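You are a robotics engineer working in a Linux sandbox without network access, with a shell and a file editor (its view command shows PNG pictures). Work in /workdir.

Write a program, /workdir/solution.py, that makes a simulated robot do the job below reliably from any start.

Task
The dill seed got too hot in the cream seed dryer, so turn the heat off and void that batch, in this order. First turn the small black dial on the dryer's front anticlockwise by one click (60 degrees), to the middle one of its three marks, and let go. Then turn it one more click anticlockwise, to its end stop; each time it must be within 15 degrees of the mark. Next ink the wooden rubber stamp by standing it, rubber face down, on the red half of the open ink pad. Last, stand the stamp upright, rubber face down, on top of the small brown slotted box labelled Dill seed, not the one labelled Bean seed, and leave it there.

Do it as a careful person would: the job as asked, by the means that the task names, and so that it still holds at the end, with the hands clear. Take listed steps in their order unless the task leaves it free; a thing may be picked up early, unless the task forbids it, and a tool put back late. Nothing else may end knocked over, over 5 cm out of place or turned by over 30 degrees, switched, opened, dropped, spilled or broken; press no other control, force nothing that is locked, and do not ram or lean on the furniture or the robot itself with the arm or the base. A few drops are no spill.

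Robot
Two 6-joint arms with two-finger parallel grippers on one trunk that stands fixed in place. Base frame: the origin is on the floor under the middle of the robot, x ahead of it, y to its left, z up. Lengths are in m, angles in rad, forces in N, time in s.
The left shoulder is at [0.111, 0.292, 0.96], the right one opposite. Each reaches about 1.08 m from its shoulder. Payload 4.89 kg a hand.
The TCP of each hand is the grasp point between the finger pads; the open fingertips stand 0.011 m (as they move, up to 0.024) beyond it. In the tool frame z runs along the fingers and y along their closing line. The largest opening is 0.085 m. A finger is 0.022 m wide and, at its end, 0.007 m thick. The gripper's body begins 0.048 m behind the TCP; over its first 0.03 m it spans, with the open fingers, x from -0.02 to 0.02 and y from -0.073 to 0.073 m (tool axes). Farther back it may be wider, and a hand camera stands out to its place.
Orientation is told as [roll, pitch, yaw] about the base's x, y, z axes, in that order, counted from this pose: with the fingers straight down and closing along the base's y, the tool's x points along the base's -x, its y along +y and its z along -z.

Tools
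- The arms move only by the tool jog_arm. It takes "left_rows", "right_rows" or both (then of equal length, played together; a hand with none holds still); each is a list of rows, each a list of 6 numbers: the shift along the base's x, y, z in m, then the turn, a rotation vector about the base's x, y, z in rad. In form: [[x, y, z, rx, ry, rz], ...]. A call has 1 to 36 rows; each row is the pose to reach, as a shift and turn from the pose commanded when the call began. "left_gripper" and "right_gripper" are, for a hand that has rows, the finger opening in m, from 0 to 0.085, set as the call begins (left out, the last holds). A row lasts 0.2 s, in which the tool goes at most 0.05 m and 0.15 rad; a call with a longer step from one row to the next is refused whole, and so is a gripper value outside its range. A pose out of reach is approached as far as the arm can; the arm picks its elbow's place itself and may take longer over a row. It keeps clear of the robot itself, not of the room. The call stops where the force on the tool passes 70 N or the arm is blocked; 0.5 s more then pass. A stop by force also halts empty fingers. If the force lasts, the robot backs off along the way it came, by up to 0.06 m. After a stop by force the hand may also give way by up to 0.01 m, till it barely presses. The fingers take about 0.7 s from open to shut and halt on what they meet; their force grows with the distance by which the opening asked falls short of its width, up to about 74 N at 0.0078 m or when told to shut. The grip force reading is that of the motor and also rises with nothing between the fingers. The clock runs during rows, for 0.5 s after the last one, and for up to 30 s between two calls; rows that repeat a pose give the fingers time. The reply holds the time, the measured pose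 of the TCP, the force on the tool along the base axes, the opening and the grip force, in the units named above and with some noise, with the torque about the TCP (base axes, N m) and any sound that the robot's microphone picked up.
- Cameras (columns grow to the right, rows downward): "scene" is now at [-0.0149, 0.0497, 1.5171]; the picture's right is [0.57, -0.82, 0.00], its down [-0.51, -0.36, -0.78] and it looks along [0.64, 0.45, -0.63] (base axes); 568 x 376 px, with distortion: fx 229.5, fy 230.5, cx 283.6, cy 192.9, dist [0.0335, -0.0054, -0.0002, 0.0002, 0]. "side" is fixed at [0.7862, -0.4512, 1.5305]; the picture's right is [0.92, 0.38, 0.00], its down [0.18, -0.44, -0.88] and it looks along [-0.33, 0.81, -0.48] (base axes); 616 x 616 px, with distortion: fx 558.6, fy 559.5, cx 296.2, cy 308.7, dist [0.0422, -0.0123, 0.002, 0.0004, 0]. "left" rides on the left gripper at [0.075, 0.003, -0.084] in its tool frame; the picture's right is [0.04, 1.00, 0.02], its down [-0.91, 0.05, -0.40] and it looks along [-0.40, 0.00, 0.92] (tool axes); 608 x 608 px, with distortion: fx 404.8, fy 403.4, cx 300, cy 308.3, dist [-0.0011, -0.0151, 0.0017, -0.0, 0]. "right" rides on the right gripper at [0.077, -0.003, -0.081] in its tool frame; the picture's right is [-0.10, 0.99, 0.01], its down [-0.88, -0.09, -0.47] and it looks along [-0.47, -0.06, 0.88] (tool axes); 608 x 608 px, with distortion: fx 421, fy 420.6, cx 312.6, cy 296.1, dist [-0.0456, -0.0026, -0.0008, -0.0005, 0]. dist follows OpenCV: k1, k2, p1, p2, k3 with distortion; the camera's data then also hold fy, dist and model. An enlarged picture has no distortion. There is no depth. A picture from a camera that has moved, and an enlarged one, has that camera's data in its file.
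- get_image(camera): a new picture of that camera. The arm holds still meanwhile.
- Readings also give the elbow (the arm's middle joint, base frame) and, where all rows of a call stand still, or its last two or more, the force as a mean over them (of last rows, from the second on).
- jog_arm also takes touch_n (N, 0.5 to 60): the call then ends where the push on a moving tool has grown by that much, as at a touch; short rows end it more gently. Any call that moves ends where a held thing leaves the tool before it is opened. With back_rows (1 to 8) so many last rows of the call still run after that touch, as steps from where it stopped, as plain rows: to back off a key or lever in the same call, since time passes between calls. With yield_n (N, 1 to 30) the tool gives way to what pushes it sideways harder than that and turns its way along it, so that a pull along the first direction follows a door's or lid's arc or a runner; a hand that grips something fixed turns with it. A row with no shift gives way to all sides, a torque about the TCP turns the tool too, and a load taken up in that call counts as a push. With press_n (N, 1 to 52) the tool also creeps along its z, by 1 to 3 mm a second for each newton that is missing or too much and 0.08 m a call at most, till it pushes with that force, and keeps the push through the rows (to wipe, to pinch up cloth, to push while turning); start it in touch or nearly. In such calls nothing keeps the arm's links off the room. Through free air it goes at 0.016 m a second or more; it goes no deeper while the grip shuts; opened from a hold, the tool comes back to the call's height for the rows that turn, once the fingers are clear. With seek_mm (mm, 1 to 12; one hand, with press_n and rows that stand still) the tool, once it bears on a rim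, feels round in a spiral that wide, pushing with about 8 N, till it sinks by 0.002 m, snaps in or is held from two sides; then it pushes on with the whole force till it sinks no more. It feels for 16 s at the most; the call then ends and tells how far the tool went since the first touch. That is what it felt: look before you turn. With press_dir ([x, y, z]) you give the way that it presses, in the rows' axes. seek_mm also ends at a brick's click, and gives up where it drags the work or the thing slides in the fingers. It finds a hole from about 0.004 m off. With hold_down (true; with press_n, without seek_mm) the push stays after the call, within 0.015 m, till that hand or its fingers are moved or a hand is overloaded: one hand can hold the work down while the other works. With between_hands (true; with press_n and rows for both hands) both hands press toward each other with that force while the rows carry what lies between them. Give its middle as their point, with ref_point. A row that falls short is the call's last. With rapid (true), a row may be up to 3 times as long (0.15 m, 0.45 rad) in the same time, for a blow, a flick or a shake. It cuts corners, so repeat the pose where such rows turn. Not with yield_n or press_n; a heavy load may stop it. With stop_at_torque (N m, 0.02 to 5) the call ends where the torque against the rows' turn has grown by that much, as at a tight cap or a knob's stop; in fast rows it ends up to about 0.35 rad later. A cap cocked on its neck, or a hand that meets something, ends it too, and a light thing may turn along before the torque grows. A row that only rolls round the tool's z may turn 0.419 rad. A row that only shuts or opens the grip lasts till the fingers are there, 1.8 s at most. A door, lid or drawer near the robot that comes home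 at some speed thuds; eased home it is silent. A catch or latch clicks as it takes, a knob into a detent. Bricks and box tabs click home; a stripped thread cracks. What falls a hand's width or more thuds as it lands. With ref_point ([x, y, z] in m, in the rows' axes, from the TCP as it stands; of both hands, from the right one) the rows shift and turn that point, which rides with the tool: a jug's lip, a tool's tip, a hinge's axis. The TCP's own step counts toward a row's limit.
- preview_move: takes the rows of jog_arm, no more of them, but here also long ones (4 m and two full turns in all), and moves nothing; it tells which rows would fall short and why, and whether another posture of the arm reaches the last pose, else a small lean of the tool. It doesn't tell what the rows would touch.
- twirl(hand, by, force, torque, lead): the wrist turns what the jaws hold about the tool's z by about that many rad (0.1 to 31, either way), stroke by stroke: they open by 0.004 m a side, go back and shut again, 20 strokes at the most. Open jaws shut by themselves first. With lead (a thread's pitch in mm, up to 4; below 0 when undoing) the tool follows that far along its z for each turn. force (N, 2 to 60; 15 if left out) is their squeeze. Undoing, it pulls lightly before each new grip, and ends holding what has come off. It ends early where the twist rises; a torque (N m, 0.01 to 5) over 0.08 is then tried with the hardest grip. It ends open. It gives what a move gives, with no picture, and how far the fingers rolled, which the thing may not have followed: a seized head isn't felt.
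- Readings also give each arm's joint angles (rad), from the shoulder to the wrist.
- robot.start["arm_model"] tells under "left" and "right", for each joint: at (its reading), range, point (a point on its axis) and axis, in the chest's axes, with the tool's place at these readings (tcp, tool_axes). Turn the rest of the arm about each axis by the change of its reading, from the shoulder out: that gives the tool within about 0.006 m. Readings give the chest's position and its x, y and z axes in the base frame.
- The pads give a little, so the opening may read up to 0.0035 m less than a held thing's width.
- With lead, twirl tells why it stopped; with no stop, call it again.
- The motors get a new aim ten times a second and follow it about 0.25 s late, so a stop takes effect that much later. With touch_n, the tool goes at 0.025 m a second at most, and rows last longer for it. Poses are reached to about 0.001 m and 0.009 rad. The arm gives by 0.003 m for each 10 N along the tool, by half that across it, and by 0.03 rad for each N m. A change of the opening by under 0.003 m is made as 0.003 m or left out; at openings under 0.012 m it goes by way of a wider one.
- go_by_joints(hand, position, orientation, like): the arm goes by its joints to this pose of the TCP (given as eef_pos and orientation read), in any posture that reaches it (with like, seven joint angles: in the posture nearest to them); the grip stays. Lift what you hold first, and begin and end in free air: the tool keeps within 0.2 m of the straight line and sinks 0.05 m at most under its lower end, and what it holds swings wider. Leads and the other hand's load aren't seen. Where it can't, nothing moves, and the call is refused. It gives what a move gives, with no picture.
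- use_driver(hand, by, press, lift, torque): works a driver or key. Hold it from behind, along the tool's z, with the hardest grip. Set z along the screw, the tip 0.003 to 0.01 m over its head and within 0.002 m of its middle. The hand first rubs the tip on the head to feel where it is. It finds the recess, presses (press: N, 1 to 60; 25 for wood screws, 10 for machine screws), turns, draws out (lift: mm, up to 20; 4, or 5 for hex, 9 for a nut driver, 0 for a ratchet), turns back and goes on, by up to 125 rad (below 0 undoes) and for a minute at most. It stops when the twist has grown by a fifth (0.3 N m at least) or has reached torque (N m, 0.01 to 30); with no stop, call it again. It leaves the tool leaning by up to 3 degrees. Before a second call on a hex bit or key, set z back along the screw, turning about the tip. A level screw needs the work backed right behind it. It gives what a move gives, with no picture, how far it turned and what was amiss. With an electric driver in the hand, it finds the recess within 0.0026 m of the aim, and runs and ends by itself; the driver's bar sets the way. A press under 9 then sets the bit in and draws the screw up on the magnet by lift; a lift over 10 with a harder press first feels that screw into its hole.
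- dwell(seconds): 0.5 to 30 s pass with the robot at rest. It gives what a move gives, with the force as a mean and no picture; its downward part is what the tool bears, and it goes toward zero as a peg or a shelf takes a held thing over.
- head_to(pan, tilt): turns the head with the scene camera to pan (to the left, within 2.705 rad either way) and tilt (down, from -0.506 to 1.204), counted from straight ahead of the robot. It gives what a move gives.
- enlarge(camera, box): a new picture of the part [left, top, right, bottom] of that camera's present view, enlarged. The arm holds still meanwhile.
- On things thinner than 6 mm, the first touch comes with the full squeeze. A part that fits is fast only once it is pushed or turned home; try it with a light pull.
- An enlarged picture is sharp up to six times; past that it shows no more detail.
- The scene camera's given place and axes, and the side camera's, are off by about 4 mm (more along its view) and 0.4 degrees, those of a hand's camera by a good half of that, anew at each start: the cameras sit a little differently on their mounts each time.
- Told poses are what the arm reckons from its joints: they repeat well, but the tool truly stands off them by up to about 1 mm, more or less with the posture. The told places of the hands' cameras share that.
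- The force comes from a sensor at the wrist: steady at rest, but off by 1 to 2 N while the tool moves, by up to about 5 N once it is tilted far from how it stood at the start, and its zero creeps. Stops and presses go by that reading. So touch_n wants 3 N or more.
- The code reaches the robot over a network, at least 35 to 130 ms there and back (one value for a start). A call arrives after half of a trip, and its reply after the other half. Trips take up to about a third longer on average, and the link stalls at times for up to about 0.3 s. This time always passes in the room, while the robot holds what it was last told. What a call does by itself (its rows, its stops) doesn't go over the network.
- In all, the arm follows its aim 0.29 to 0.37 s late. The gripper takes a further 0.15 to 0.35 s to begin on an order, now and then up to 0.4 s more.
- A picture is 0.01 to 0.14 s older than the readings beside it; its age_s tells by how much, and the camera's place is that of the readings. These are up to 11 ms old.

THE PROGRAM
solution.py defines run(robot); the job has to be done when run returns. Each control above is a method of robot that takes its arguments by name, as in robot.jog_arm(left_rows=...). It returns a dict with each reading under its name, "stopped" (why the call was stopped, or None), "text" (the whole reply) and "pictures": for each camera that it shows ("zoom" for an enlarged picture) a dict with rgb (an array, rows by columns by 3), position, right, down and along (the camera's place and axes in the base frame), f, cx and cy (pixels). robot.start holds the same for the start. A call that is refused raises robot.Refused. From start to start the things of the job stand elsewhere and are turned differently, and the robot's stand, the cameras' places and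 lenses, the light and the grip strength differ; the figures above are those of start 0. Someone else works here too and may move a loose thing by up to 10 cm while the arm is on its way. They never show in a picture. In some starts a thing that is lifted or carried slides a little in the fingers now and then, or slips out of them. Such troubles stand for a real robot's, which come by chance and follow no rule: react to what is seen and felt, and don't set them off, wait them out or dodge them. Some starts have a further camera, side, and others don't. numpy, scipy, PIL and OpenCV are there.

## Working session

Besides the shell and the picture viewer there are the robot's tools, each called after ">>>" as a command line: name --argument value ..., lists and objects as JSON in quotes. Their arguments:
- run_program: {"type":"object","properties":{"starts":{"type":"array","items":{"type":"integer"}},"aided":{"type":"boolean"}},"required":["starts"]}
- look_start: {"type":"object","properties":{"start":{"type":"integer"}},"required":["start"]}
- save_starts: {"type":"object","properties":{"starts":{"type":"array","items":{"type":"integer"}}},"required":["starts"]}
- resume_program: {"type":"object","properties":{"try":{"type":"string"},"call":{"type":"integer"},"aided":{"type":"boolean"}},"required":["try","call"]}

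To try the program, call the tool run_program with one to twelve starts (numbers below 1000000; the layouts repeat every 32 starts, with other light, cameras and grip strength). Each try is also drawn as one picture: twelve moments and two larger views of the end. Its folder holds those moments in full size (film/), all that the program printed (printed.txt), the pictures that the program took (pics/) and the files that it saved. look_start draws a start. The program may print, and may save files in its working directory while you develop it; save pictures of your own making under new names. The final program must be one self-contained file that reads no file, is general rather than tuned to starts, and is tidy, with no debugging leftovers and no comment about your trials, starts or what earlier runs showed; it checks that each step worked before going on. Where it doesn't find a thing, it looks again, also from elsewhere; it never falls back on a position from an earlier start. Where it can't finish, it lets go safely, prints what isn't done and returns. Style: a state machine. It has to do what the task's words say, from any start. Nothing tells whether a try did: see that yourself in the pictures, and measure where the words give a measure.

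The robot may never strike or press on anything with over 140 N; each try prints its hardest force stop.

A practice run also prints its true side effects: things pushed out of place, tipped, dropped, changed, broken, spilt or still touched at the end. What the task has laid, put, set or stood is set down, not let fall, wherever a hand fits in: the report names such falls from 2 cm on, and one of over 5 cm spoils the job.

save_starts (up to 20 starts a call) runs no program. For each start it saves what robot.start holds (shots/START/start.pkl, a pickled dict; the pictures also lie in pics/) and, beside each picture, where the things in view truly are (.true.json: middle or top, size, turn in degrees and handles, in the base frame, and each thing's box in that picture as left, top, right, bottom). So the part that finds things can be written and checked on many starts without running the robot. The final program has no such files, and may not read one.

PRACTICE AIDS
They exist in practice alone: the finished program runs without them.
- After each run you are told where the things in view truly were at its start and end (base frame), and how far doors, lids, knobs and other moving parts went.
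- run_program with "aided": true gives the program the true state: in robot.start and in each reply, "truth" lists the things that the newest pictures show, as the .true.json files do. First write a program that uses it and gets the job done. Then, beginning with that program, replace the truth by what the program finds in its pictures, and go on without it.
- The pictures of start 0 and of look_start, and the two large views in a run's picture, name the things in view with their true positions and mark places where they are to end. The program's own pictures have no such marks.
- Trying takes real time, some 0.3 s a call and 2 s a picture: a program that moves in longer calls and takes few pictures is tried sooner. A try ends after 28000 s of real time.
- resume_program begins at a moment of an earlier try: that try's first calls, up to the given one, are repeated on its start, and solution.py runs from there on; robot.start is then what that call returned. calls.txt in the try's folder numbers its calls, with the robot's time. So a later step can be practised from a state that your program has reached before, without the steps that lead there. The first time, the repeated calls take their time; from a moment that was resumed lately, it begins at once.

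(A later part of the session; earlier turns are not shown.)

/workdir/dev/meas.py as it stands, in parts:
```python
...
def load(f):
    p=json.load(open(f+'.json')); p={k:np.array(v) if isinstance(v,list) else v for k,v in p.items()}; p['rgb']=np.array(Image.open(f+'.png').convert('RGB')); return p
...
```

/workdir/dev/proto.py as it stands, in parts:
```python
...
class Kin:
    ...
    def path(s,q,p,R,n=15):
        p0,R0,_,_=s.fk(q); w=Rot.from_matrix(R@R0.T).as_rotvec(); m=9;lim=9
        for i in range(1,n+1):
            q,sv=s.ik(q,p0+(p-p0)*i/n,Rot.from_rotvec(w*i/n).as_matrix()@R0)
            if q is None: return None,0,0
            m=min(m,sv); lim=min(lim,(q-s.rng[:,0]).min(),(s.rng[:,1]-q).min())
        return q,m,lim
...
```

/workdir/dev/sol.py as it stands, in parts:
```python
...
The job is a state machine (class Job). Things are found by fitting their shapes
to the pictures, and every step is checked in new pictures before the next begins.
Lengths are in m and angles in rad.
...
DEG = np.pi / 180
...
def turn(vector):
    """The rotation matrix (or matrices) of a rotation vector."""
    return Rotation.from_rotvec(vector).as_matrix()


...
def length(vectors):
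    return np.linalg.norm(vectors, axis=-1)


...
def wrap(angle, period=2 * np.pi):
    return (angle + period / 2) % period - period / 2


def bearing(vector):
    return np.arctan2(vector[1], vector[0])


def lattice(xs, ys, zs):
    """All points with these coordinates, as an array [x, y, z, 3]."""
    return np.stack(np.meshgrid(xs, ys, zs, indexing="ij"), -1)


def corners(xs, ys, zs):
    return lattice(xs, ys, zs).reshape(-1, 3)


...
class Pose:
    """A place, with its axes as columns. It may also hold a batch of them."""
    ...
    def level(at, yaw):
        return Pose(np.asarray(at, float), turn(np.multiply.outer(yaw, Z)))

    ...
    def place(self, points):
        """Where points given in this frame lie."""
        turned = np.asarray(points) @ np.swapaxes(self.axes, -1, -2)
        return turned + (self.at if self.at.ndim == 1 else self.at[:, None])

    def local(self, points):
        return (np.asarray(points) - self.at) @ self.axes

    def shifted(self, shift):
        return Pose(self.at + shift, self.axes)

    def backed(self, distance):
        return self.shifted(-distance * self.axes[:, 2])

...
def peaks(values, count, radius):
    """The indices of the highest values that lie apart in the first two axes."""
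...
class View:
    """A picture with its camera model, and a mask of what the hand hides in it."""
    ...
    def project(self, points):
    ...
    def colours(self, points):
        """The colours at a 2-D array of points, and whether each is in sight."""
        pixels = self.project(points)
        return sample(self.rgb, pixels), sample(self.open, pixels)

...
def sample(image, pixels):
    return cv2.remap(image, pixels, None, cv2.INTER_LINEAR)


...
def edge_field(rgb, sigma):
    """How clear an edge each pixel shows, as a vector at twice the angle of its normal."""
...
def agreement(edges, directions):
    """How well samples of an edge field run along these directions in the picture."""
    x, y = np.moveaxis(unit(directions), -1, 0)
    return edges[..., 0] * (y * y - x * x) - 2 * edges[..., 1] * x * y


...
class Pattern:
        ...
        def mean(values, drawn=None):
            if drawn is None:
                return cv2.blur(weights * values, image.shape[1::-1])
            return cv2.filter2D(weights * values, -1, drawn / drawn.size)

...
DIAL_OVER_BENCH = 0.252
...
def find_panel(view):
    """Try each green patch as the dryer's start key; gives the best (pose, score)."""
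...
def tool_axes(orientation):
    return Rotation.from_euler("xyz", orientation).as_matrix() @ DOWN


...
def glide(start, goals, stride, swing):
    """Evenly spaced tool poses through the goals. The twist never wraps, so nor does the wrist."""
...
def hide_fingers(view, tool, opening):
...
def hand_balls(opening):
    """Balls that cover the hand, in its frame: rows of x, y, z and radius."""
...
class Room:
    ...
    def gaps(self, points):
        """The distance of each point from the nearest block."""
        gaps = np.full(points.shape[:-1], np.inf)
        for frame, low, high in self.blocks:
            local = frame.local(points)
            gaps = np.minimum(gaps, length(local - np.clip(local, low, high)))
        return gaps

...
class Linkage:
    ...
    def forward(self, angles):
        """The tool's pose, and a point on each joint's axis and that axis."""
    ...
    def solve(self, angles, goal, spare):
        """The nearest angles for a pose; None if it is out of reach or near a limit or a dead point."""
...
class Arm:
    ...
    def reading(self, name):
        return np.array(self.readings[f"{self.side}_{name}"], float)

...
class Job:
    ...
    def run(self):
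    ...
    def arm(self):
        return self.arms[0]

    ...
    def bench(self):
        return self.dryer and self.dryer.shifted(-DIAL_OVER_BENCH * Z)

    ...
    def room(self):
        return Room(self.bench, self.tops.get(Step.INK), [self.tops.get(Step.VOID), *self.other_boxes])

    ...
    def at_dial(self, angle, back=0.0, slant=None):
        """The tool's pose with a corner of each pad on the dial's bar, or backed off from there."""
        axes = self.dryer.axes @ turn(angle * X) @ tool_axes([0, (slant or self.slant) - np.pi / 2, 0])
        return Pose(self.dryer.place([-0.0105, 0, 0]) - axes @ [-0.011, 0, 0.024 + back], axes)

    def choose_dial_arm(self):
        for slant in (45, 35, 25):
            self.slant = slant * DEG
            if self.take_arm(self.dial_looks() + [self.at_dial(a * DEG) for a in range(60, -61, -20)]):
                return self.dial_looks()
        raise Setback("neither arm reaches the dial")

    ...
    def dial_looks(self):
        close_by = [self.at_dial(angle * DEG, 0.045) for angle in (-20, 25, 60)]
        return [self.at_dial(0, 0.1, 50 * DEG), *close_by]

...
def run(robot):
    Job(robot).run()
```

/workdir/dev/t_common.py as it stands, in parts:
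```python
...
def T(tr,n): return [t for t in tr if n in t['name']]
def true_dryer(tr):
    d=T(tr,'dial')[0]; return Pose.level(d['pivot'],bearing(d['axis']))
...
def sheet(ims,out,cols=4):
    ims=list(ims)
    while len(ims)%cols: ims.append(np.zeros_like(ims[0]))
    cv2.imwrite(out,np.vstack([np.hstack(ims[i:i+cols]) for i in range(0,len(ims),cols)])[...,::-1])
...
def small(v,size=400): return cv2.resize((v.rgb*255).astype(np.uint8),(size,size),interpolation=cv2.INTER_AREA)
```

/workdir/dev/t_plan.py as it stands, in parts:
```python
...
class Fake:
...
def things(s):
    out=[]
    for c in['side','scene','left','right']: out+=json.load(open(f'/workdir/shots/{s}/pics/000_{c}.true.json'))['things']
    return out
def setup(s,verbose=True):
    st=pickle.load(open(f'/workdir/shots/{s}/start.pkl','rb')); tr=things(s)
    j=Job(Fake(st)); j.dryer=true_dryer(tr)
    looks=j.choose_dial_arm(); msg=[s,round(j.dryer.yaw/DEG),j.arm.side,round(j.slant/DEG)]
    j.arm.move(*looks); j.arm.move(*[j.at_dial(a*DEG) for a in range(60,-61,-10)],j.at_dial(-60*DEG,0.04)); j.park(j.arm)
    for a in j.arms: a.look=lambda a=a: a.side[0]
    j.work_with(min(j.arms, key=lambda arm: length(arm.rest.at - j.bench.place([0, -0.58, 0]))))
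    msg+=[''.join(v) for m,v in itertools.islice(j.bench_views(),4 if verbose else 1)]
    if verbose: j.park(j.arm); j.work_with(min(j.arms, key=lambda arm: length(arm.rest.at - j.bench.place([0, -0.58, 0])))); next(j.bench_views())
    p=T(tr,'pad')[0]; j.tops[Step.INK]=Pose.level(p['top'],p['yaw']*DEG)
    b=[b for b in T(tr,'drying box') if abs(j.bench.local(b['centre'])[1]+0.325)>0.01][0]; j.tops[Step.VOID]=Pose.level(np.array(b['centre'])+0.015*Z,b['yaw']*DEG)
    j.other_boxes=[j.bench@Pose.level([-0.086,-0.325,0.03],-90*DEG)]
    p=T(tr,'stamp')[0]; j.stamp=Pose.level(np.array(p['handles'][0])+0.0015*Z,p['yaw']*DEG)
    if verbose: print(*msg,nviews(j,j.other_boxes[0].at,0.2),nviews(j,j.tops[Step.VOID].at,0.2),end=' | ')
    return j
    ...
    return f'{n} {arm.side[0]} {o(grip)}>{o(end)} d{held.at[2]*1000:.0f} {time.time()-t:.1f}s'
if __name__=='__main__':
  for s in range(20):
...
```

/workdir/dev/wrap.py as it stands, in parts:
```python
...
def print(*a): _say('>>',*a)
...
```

View /workdir/pics/s20.png

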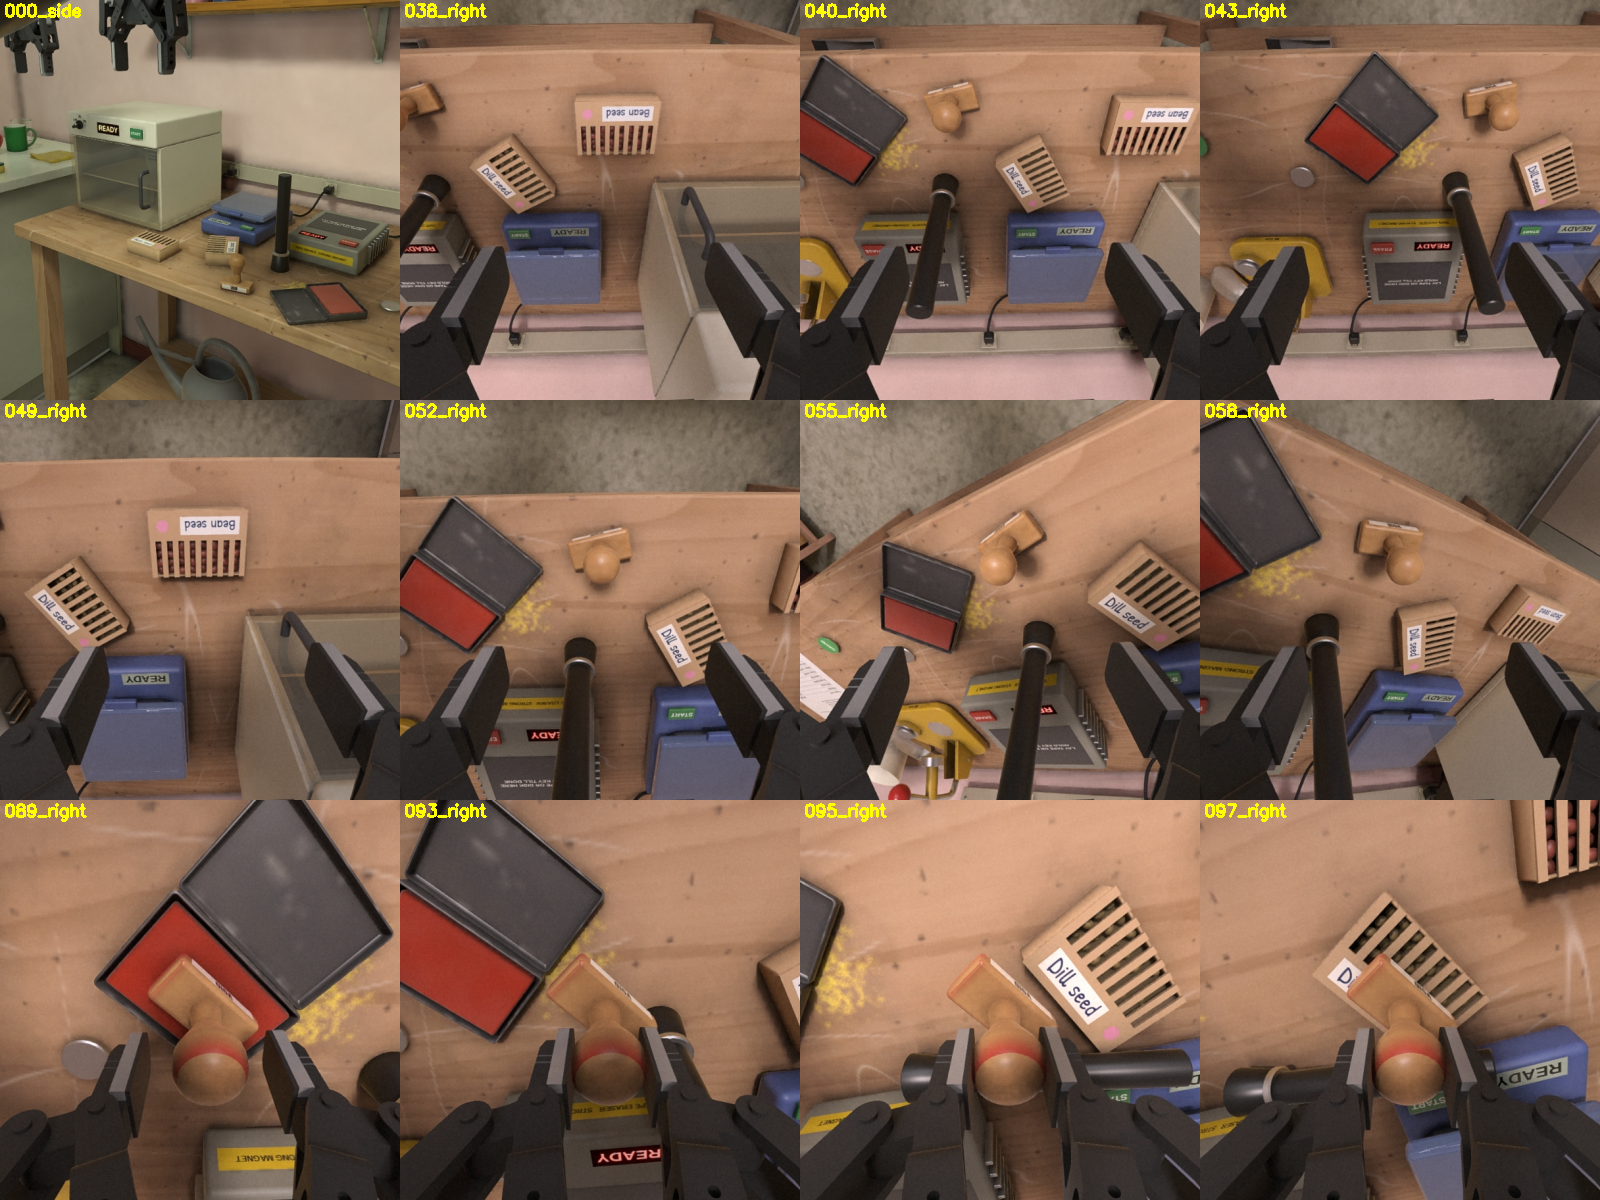

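>>> save_starts --starts '[20,21,22,23,24,25,26,27,28,29,30,31,52,84,116,148,59,91]'

```text
shots/20: start.pkl, pics/000_scene.true.json, pics/000_right.true.json, pics/000_left.true.json, pics/000_side.true.json
shots/21: start.pkl, pics/000_scene.true.json, pics/000_right.true.json, pics/000_left.true.json, pics/000_side.true.json
shots/22: start.pkl, pics/000_scene.true.json, pics/000_right.true.json, pics/000_left.true.json, pics/000_side.true.json
shots/23: start.pkl, pics/000_scene.true.json, pics/000_right.true.json, pics/000_left.true.json, pics/000_side.true.json
shots/24: start.pkl, pics/000_scene.true.json, pics/000_right.true.json, pics/000_left.true.json, pics/000_side.true.json
shots/25: start.pkl, pics/000_scene.true.json, pics/000_right.true.json, pics/000_left.true.json, pics/000_side.true.json
shots/26: start.pkl, pics/000_scene.true.json, pics/000_right.true.json, pics/000_left.true.json, pics/000_side.true.json
shots/27: start.pkl, pics/000_scene.true.json, pics/000_right.true.json, pics/000_left.true.json, pics/000_side.true.json
shots/28: start.pkl, pics/000_scene.true.json, pics/000_right.true.json, pics/000_left.true.json, pics/000_side.true.json
shots/29: start.pkl, pics/000_scene.true.json, pics/000_right.true.json, pics/000_left.true.json, pics/000_side.true.json
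shots/30: start.pkl, pics/000_scene.true.json, pics/000_right.true.json, pics/000_left.true.json, pics/000_side.true.json
shots/31: start.pkl, pics/000_scene.true.json, pics/000_right.true.json, pics/000_left.true.json, pics/000_side.true.json
shots/52: start.pkl, pics/000_scene.true.json, pics/000_right.true.json, pics/000_left.true.json, pics/000_side.true.json
shots/84: start.pkl, pics/000_scene.true.json, pics/000_right.true.json, pics/000_left.true.json, pics/000_side.true.json
shots/116: start.pkl, pics/000_scene.true.json, pics/000_right.true.json, pics/000_left.true.json, pics/000_side.true.json
shots/148: start.pkl, pics/000_scene.true.json, pics/000_right.true.json, pics/000_left.true.json, pics/000_side.true.json
shots/59: start.pkl, pics/000_scene.true.json, pics/000_right.true.json, pics/000_left.true.json, pics/000_side.true.json
shots/91: start.pkl, pics/000_scene.true.json, pics/000_right.true.json, pics/000_left.true.json, pics/000_side.true.json
```

```bash
cd /workdir/dev && cat > t9.py <<'EOF'
from t_plan import *
def crop(s,cam):
    st=pickle.load(open(f'/workdir/shots/{s}/start.pkl','rb')); d=true_dryer(things(s)); b=d.shifted(-DIAL_OVER_BENCH*Z)
    v=View(st['pictures'][cam]); px=v.project(b.place(corners([-0.18,0.1],[-0.25,-0.95],[0,0.15])))
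    lo,hi=px.min(0),px.max(0); k=400/(hi-lo)[0]; c=(lo+hi)/2
    im=cv2.warpAffine((v.rgb*255).astype(np.uint8),np.array([[k,0,200-k*c[0]],[0,k,115-k*c[1]]],float),(400,230),flags=cv2.INTER_CUBIC)
    cv2.putText(im,str(s),(4,18),0,0.6,(255,255,0),2); return im
if __name__=='__main__':
    sheet([crop(s,'side') for s in [20,52,84,116,148]+list(range(21,32))+list(range(0,4))],'/workdir/pics/lay_a.png',4)
    sheet([crop(s,'side') for s in range(4,20)],'/workdir/pics/lay_b.png',4)
    import collections
    c=collections.defaultdict(list)
    for s in list(range(32))+[52,84,116,148]:
        for n in {t['name'] for t in things(s)}: c[n].append(s)
    for n,v in c.items(): print(n,len(v),v if len(v)<12 else '')
EOF
OMP_NUM_THREADS=1 python3 t9.py
```

```text
seed dryer heat dial 36 
ink pad 36 
seed drying box 36 
seed dryer door 4 [0, 16, 17, 20]
seed dryer start key 18 
rubber stamp 36 
flashlight 1 [17]
sponge 1 [29]
```

View /workdir/pics/lay_a.png

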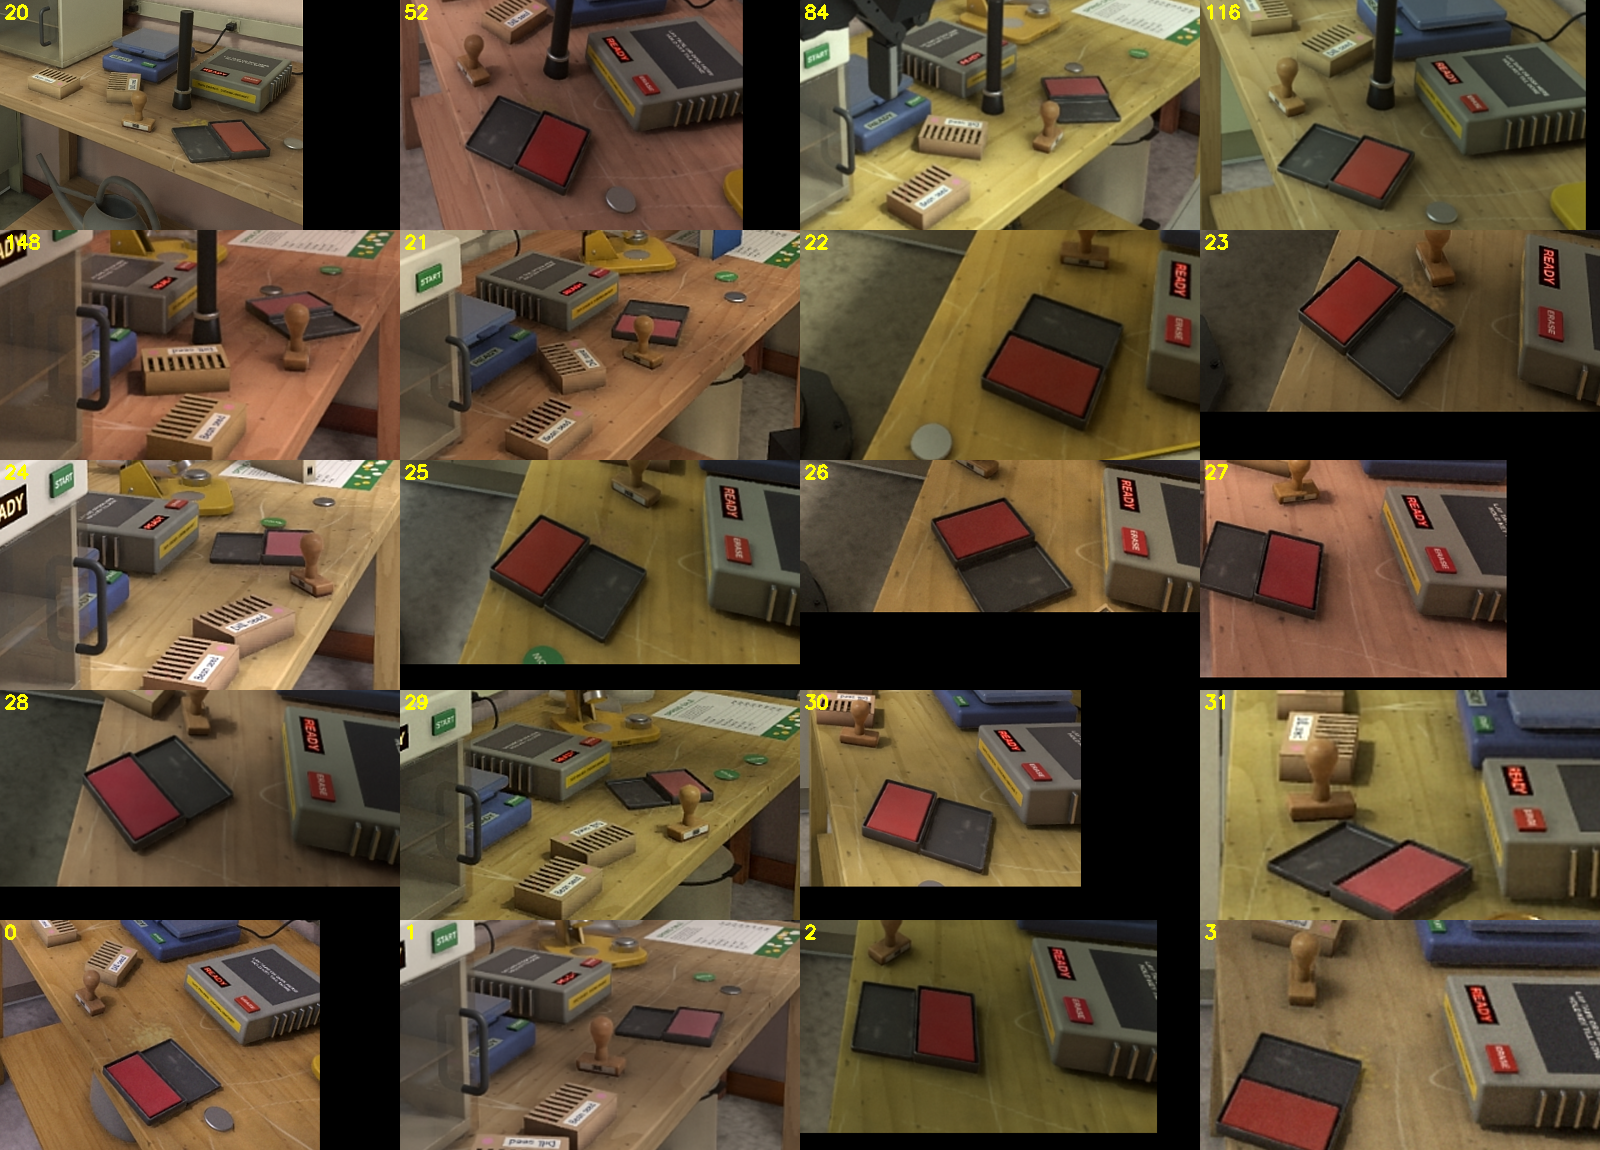

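View /workdir/pics/lay_b.png

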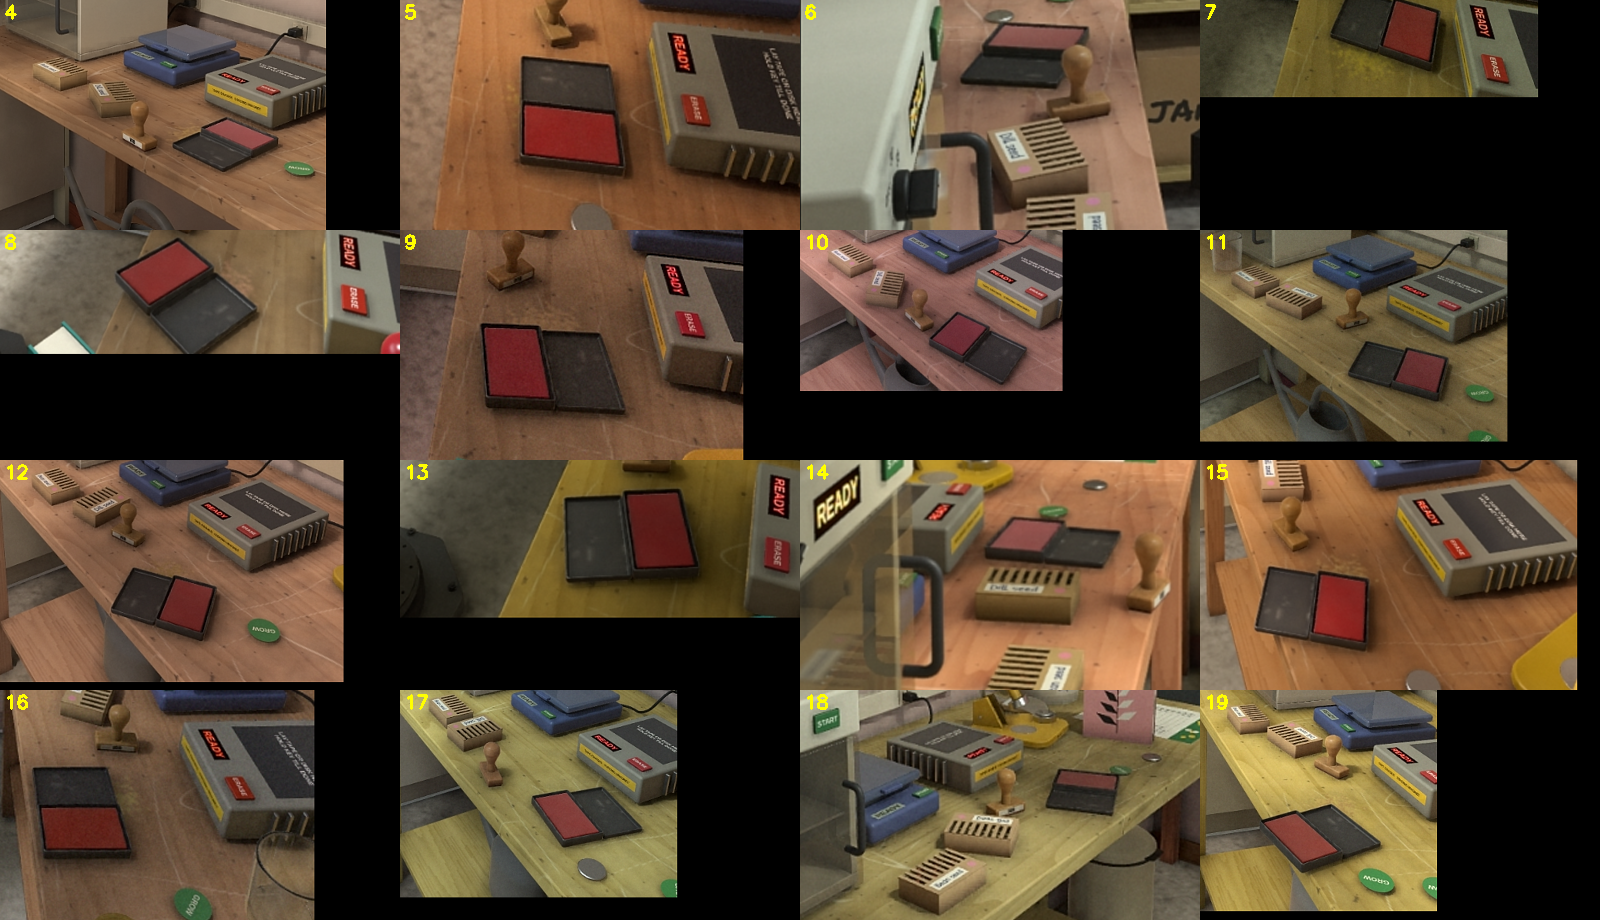

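```bash
cd /workdir/dev && cat > t10.py <<'EOF'
from t_plan import *
def crop(s,cam):
    st=pickle.load(open(f'/workdir/shots/{s}/start.pkl','rb')); d=true_dryer(things(s)); b=d.shifted(-DIAL_OVER_BENCH*Z)
    v=View(st['pictures'][cam]); px=v.project(b.place(corners([-0.18,0.15],[0.2,-1.1],[0,0.25])))
    lo,hi=px.min(0),px.max(0); k=480/(hi-lo)[0]; c=(lo+hi)/2
    im=cv2.warpAffine((np.clip(v.rgb*1.2,0,1)*255).astype(np.uint8),np.array([[k,0,225-k*c[0]],[0,k,105-k*c[1]]],float),(450,210),flags=cv2.INTER_CUBIC)
    cv2.putText(im,str(s),(4,18),0,0.6,(255,255,0),2); return im
sheet([crop(s,'scene') for s in range(32)],'/workdir/pics/lay_c.png',4)
EOF
OMP_NUM_THREADS=1 python3 t10.py
```

```text
(no output)
```

View /workdir/pics/lay_c.png

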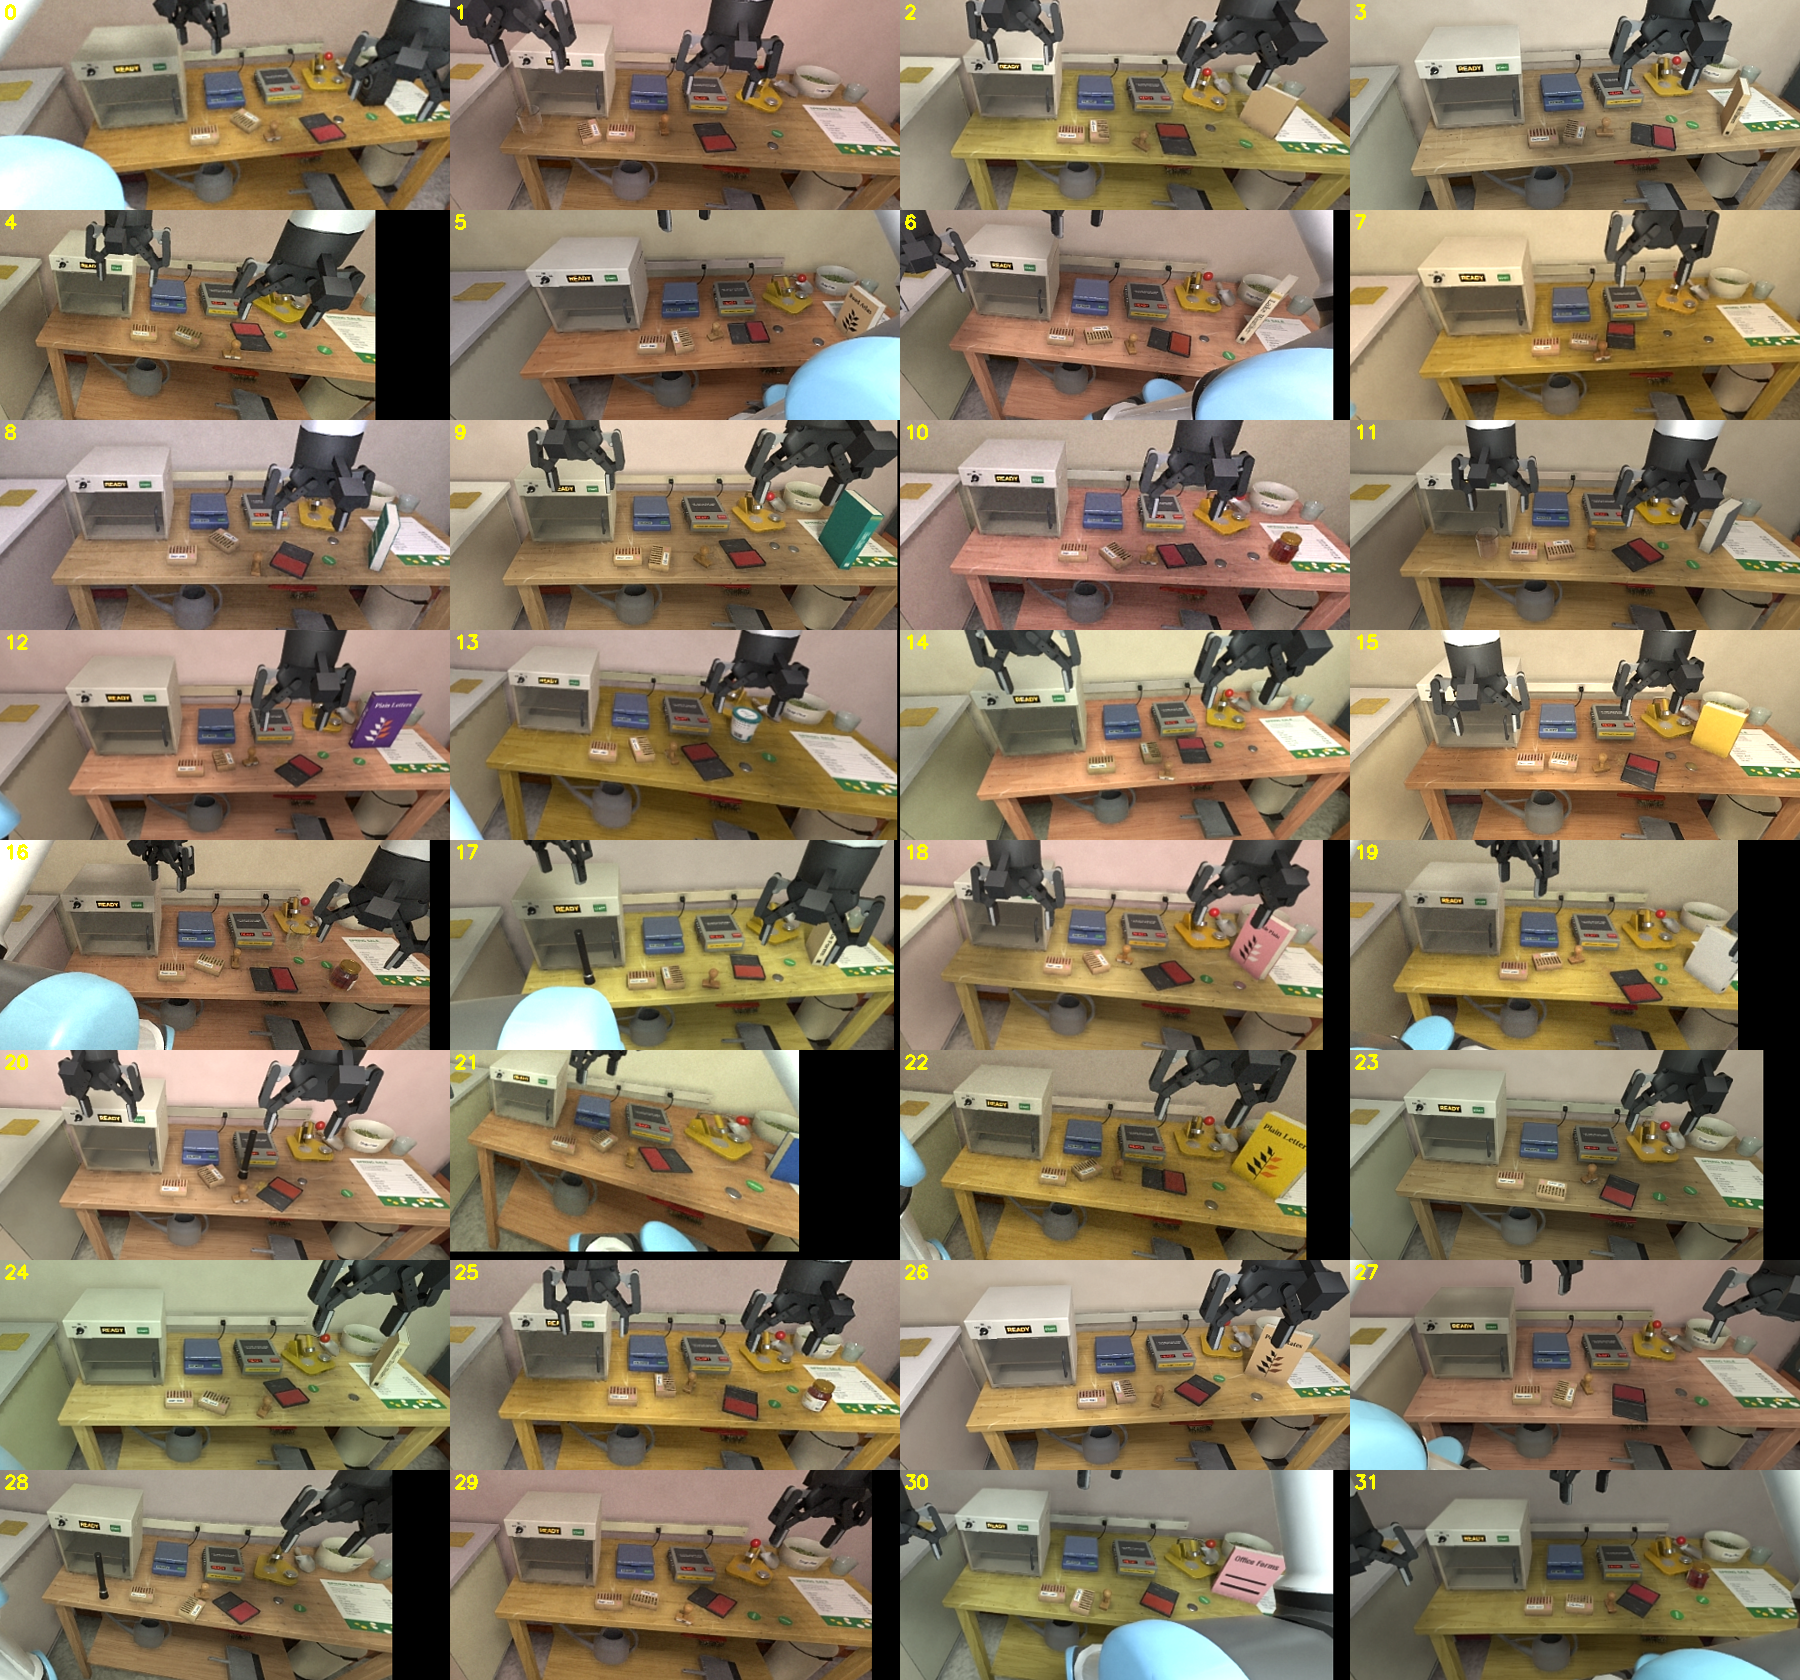

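```bash
cd /workdir/dev && cat > t_surv.py <<'EOF'
"""Collect the three survey views of every recorded run."""
from t_plan import *
import os
def pic(f):
    p=json.load(open(f)); p['rgb']=cv2.imread(f[:-4]+'png')[...,::-1].copy(); return p
def survey(run):
    s=int(run.split('start')[1]); d0=true_dryer(things(s%32)); out=[]
    fs=[f for f in sorted(glob.glob(run+'/pics/*.json')) if f.endswith(('left.json','right.json')) and '/000_' not in f]
    P=[json.load(open(f)) for f in fs]
    for i in range(len(fs)-2):
        a,b,c=(np.array(p['position']) for p in P[i:i+3])
        if abs(length(a-b)-0.17)<0.004 and abs(length(a-c)-0.34)<0.005: break
    else: return None
    yaw=bearing(a-c)-np.pi/2; ax=turn(yaw*Z)@tool_axes([0,-14*DEG,0])
    mid=Pose(b-ax@[0.076,0,-0.083],ax); bench=Pose.level(mid.backed(-0.29).at-turn(yaw*Z)@[-0.07,-0.52,0],yaw)
    for f,p in zip(fs[i:i+3],P[i:i+3]): out.append((f,Pose(np.array(p['position'])-ax@[0.076,0,-0.083],ax)))
    return bench,out
def load(entry):
    vs=[]
    for f,tool in entry: v=View(pic(f)); hide_fingers(v,tool,0.085); vs.append(v)
    return vs
if __name__=='__main__':
    D={os.path.basename(r):survey(r) for r in sorted(glob.glob('/workdir/runs/*'))}
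    D={k:v for k,v in D.items() if v}; pickle.dump(D,open('surveys.pkl','wb')); print(len(D),sorted({int(k.split('start')[1])%32 for k in D}))
    tr=things(17); b=true_dryer(tr).shifted(-DIAL_OVER_BENCH*Z); f=T(tr,'flash')[0]; print(f,b.local(f['centre'])*1000)
    j=setup(17,False)
    for name,poses,op in [('looks',glide(j.dial_looks()[0],j.dial_looks()[1:]+[j.at_dial(-60*DEG,0.04)],0.01,0.1),0.085),('turn',[j.at_dial(a*DEG) for a in range(60,-61,-10)],0.03),('open',[j.at_dial(-60*DEG,0.015)],0.085)]:
        B=hand_balls(op); print(name,'lowest over bench',min((j.bench.local(p.place(B[:,:3]))[:,2]-B[:,3]).min() for p in poses))
EOF
OMP_NUM_THREADS=1 python3 t_surv.py
cat > t27.py <<'EOF'
from t_surv import *
d=true_dryer(things(27)); ims=[]
for f in sorted(glob.glob('/workdir/runs/012_start27/pics/*.json'))[4:7]:
    v=View(pic(f)); p,s=find_panel(v); print(f[-14:],round(s,2),d.local(p.at)*1000,wrap(p.yaw-d.yaw)/DEG); ims.append(small(v,450))
    j=Job(Fake(pickle.load(open('/workdir/shots/27/start.pkl','rb'))))
    for j.dryer in (p,d):
        try: j.choose_dial_arm(); print('  ok',j.arm.side,j.slant/DEG)
        except Setback as e: print('  ',e)
sheet(ims,'/workdir/pics/s27.png',3)
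EOF
OMP_NUM_THREADS=1 python3 t27.py
```

```text
61 [0, 1, 2, 3, 4, 5, 6, 7, 8, 9, 10, 11, 12, 13, 14, 15, 16, 17, 18, 19, 20, 21, 22, 23, 24, 25, 26, 27, 28, 29, 30, 31]
{'name': 'flashlight', 'centre': [0.433, 0.635, 0.958], 'size': [0.042, 0.042, 0.21], 'yaw': 39.0, 'tilt': 0, 'foot_top_z': [0.853, 1.063], 'box': [280, 241, 300, 341]} [ -61.8 -135.5  105. ]
looks lowest over bench 0.20926823173554635
turn lowest over bench 0.2033495731804187
open lowest over bench 0.20042939697064702
001_scene.json 0.84 [-4.3 -0.3 -1.4] 1.0606422770855772
   neither arm reaches the dial
   neither arm reaches the dial
003_scene.json 0.41 [-233.2 -567.3  393. ] -92.51558214541514
   neither arm reaches the dial
   neither arm reaches the dial
/006_left.json 0.29 [-53.6  -1.5 -82.1] 36.90036769394995
   neither arm reaches the dial
   neither arm reaches the dial
```

View /workdir/pics/s27.png

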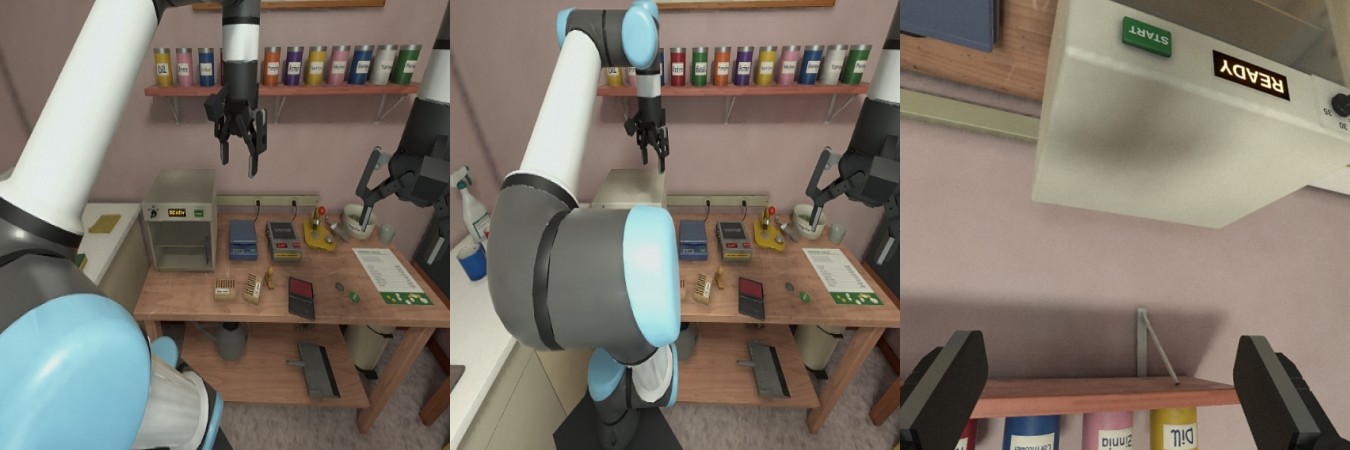

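```bash
cd /workdir/dev && cat > t27.py <<'EOF'
from t_surv import *
for s in [0,16,17,19,27,59,91,5,6,21,30,31,20,1]:
    j=Job(Fake(pickle.load(open(f'/workdir/shots/{s}/start.pkl','rb')))); j.dryer=true_dryer(things(s)); a=j.arms[0]
    B=hand_balls(0.085); poses=glide(a.tool,[j.at_dial(0,0.1,50*DEG)],0.04,0.3); q=a.reading('joint angles')[a.linkage.used]; out=[]
    for p in poses[:3]:
        q=a.linkage.solve(q,p,False)
        if q is None: out.append('IK'); break
        jt=a.linkage.forward(q)[1][2:5]
        out.append((round(float((j.room.gaps(p.place(B[:,:3]))/B[:,3]).min()),2),round(float(j.room.gaps(np.linspace(jt[:-1],jt[1:],6)).min()),3)))
    print(s,'L',j.bench.local(a.tool.at)*1000,'R',j.bench.local(j.arms[1].tool.at)*1000,'rests',*[j.bench.local(x.rest.at)*1000 for x in j.arms],out)
EOF
OMP_NUM_THREADS=1 python3 t27.py
cat > t_up.py <<'EOF'
from t_surv import *
D=pickle.load(open('surveys.pkl','rb'))
def upright_scores(views,feet,heights=np.arange(0.012,0.085,0.004)):
    out=[];vis=[]
    for view in views:
        field=edge_field(view.rgb,1.2); in_sight=cv2.erode(view.open,np.ones((5,5)))
        pixels=[view.project(feet+h*Z) for h in heights]
        w=np.array([sample(in_sight,p) for p in pixels])
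        a=np.array([agreement(sample(field,p),pixels[-1]-pixels[0]) for p in pixels])
        out.append(cv2.dilate((a*w).mean(0),np.ones((3,3)))); vis.append(w.mean(0))
    return np.array(out),np.array(vis)
if __name__=='__main__':
    ims=[]
    for k in sys.argv[1:]:
        bench,e=D[k]; vs=load(e); feet=bench.place(lattice(np.arange(-0.2,0.1,0.0015),np.arange(-1.05,-0.0,0.0015),0)[:,:,0])
        s,w=upright_scores(vs,feet); s=np.sort(s,0)
        col=[v.colours(feet) for v in vs]; c=sum(a*b[...,None] for a,b in col)/(sum(b for a,b in col)[...,None]+1e-3)
        im=np.hstack([c,np.dstack([s[1],s[0],s[0]])]); im=np.ascontiguousarray((np.clip(im,0,1)*255).astype(np.uint8)[::-1,::-1]); cv2.putText(im,k,(4,14),0,0.5,(255,255,0),1); ims.append(im)
        print(k,[(np.round(bench.local(feet[i])[:2]*1000).astype(int).tolist(),np.round(s[(slice(None),*i)].astype(float),2).tolist()) for i in peaks(s[1],5,8)])
    sheet(ims,'/workdir/pics/up.png',1)
EOF
OMP_NUM_THREADS=1 python3 t_up.py 012_start20 006_start11 010_start48 006_start45 012_start28 012_start31
```

```text
0 L [-219.5 -330.1  415.2] R [-471.1 -605.5  416. ] rests [-126.6 -220.5  440. ] [ -870.9 -1030.5   440. ] [(5.26, 0.458), (5.33, 0.46), (5.39, 0.458)]
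16 L [-167.9 -314.5  416.1] R [-407.9 -623.   415.5] rests [ -69.5 -253.6  444. ] [ -819.3 -1058.5   444. ] [(4.65, 0.44), (4.8, 0.443), (4.94, 0.432)]
17 L [-265.2 -181.6  462.2] R [-467.  -554.   415.2] rests [-156.6 -167.7  447. ] [ -853.2 -1019.1   447. ] [(5.8, 0.532), (5.8, 0.507), (5.79, 0.48)]
19 L [-323.1 -341.1  466.3] R [-508.5 -670.   438.4] rests [-136.6 -281.   446. ] [ -908.9 -1064.3   446. ] [(6.51, 0.563), (6.44, 0.563), (6.37, 0.543)]
27 L [-251.9 -366.7  498.3] R [-423.7 -649.4  469.9] rests [ -75.3 -247.9  433. ] [ -808.1 -1068.2   433. ] [(5.64, 0.47), (5.66, 0.495), (5.68, 0.523)]
59 L [-344.2 -328.4  467.7] R [-400.9 -618.3  416.1] rests [ -75.3 -247.9  433. ] [ -808.1 -1068.2   433. ] [(6.77, 0.557), (6.67, 0.573), 'IK']
91 L [ -97.7 -354.9  415.8] R [-401.4 -618.2  415.7] rests [ -75.3 -247.9  433. ] [ -808.1 -1068.2   433. ] [(3.79, 0.36), (4.02, 0.392), (4.24, 0.405)]
5 L [-703.3  213.4  416.3] R [-279.1 -462.7  533.9] rests [-828.   259.7  450. ] [-101.3 -566.   450. ] [(10.43, 0.817), (10.07, 0.795), (9.71, 0.773)]
6 L [-406.7 -146.5  415.9] R [-253.6 -379.   488.4] rests [-843.6  294.5  439. ] [ -71.4 -488.8  439. ] [(7.08, 0.605), (6.83, 0.581), (6.57, 0.555)]
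21 L [-539.1 -107.9  415.5] R [-331.  -423.3  468.4] rests [-989.5  251.4  432. ] [-138.1 -445.2  432. ] [(8.41, 0.711), (8.1, 0.685), (7.79, 0.657)]
30 L [-420.1 -107.2  415.8] R [-257.4 -437.7  528.7] rests [-847.9  307.9  444. ] [ -64.6 -464.3  444. ] [(7.2, 0.615), (6.94, 0.589), (6.66, 0.563)]
31 L [-441.6 -105.2  416.6] R [-292.5 -444.1  521.7] rests [-822.6  329.4  450. ] [-107.6 -506.5  450. ] [(7.43, 0.634), (7.17, 0.609), (6.9, 0.584)]
20 L [-280.6 -219.5  415.6] R [-360.9 -564.2  439.5] rests [-273.    91.5  433. ] [ -405.3 -1000.5   433. ] [(5.98, 0.5), (5.91, 0.491), (5.74, 0.481)]
1 L [-421.5 -218.4  470.6] R [-393.1 -515.9  415.9] rests [-320.4   99.3  433. ] [-452.7 -992.7  433. ] [(7.69, 0.622), (7.46, 0.606), (7.19, 0.59)]
012_start20 [([43, -237], [0.0, 1.1, 1.11]), ([30, -246], [0.0, 1.06, 1.07]), ([22, -259], [0.0, 1.01, 1.06]), ([60, -624], [-0.44, 0.99, 1.01]), ([73, -631], [-0.4, 0.92, 0.96])]
006_start11 [([48, -241], [0.0, 1.11, 1.12]), ([33, -250], [0.0, 1.07, 1.11]), ([25, -264], [0.0, 1.05, 1.09]), ([12, -268], [0.0, 0.84, 0.85]), ([69, -198], [0.0, 0.71, 0.83])]
010_start48 [([55, -244], [0.0, 1.11, 1.14]), ([39, -253], [0.0, 1.08, 1.12]), ([25, -258], [0.0, 0.87, 0.88]), ([82, -591], [0.65, 0.76, 0.76]), ([24, -271], [0.0, 0.75, 1.01])]
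006_start45 [([33, -255], [0.0, 1.1, 1.1]), ([46, -246], [0.0, 1.09, 1.1]), ([24, -268], [0.0, 0.98, 1.02]), ([10, -271], [0.0, 0.84, 0.88]), ([67, -202], [0.0, 0.72, 0.83])]
012_start28 [([-179, -544], [0.29, 0.82, 1.0]), ([79, -585], [0.6, 0.66, 0.71]), ([93, -583], [0.0, 0.55, 0.58]), ([-41, -613], [-0.0, 0.51, 0.55]), ([73, -739], [0.0, 0.46, 0.85])]
012_start31 [([16, -276], [0.0, 0.99, 1.01]), ([25, -262], [0.0, 0.88, 0.97]), ([72, -597], [0.66, 0.72, 0.77]), ([39, -255], [0.0, 0.72, 1.13]), ([3, -280], [0.0, 0.71, 0.74])]
```

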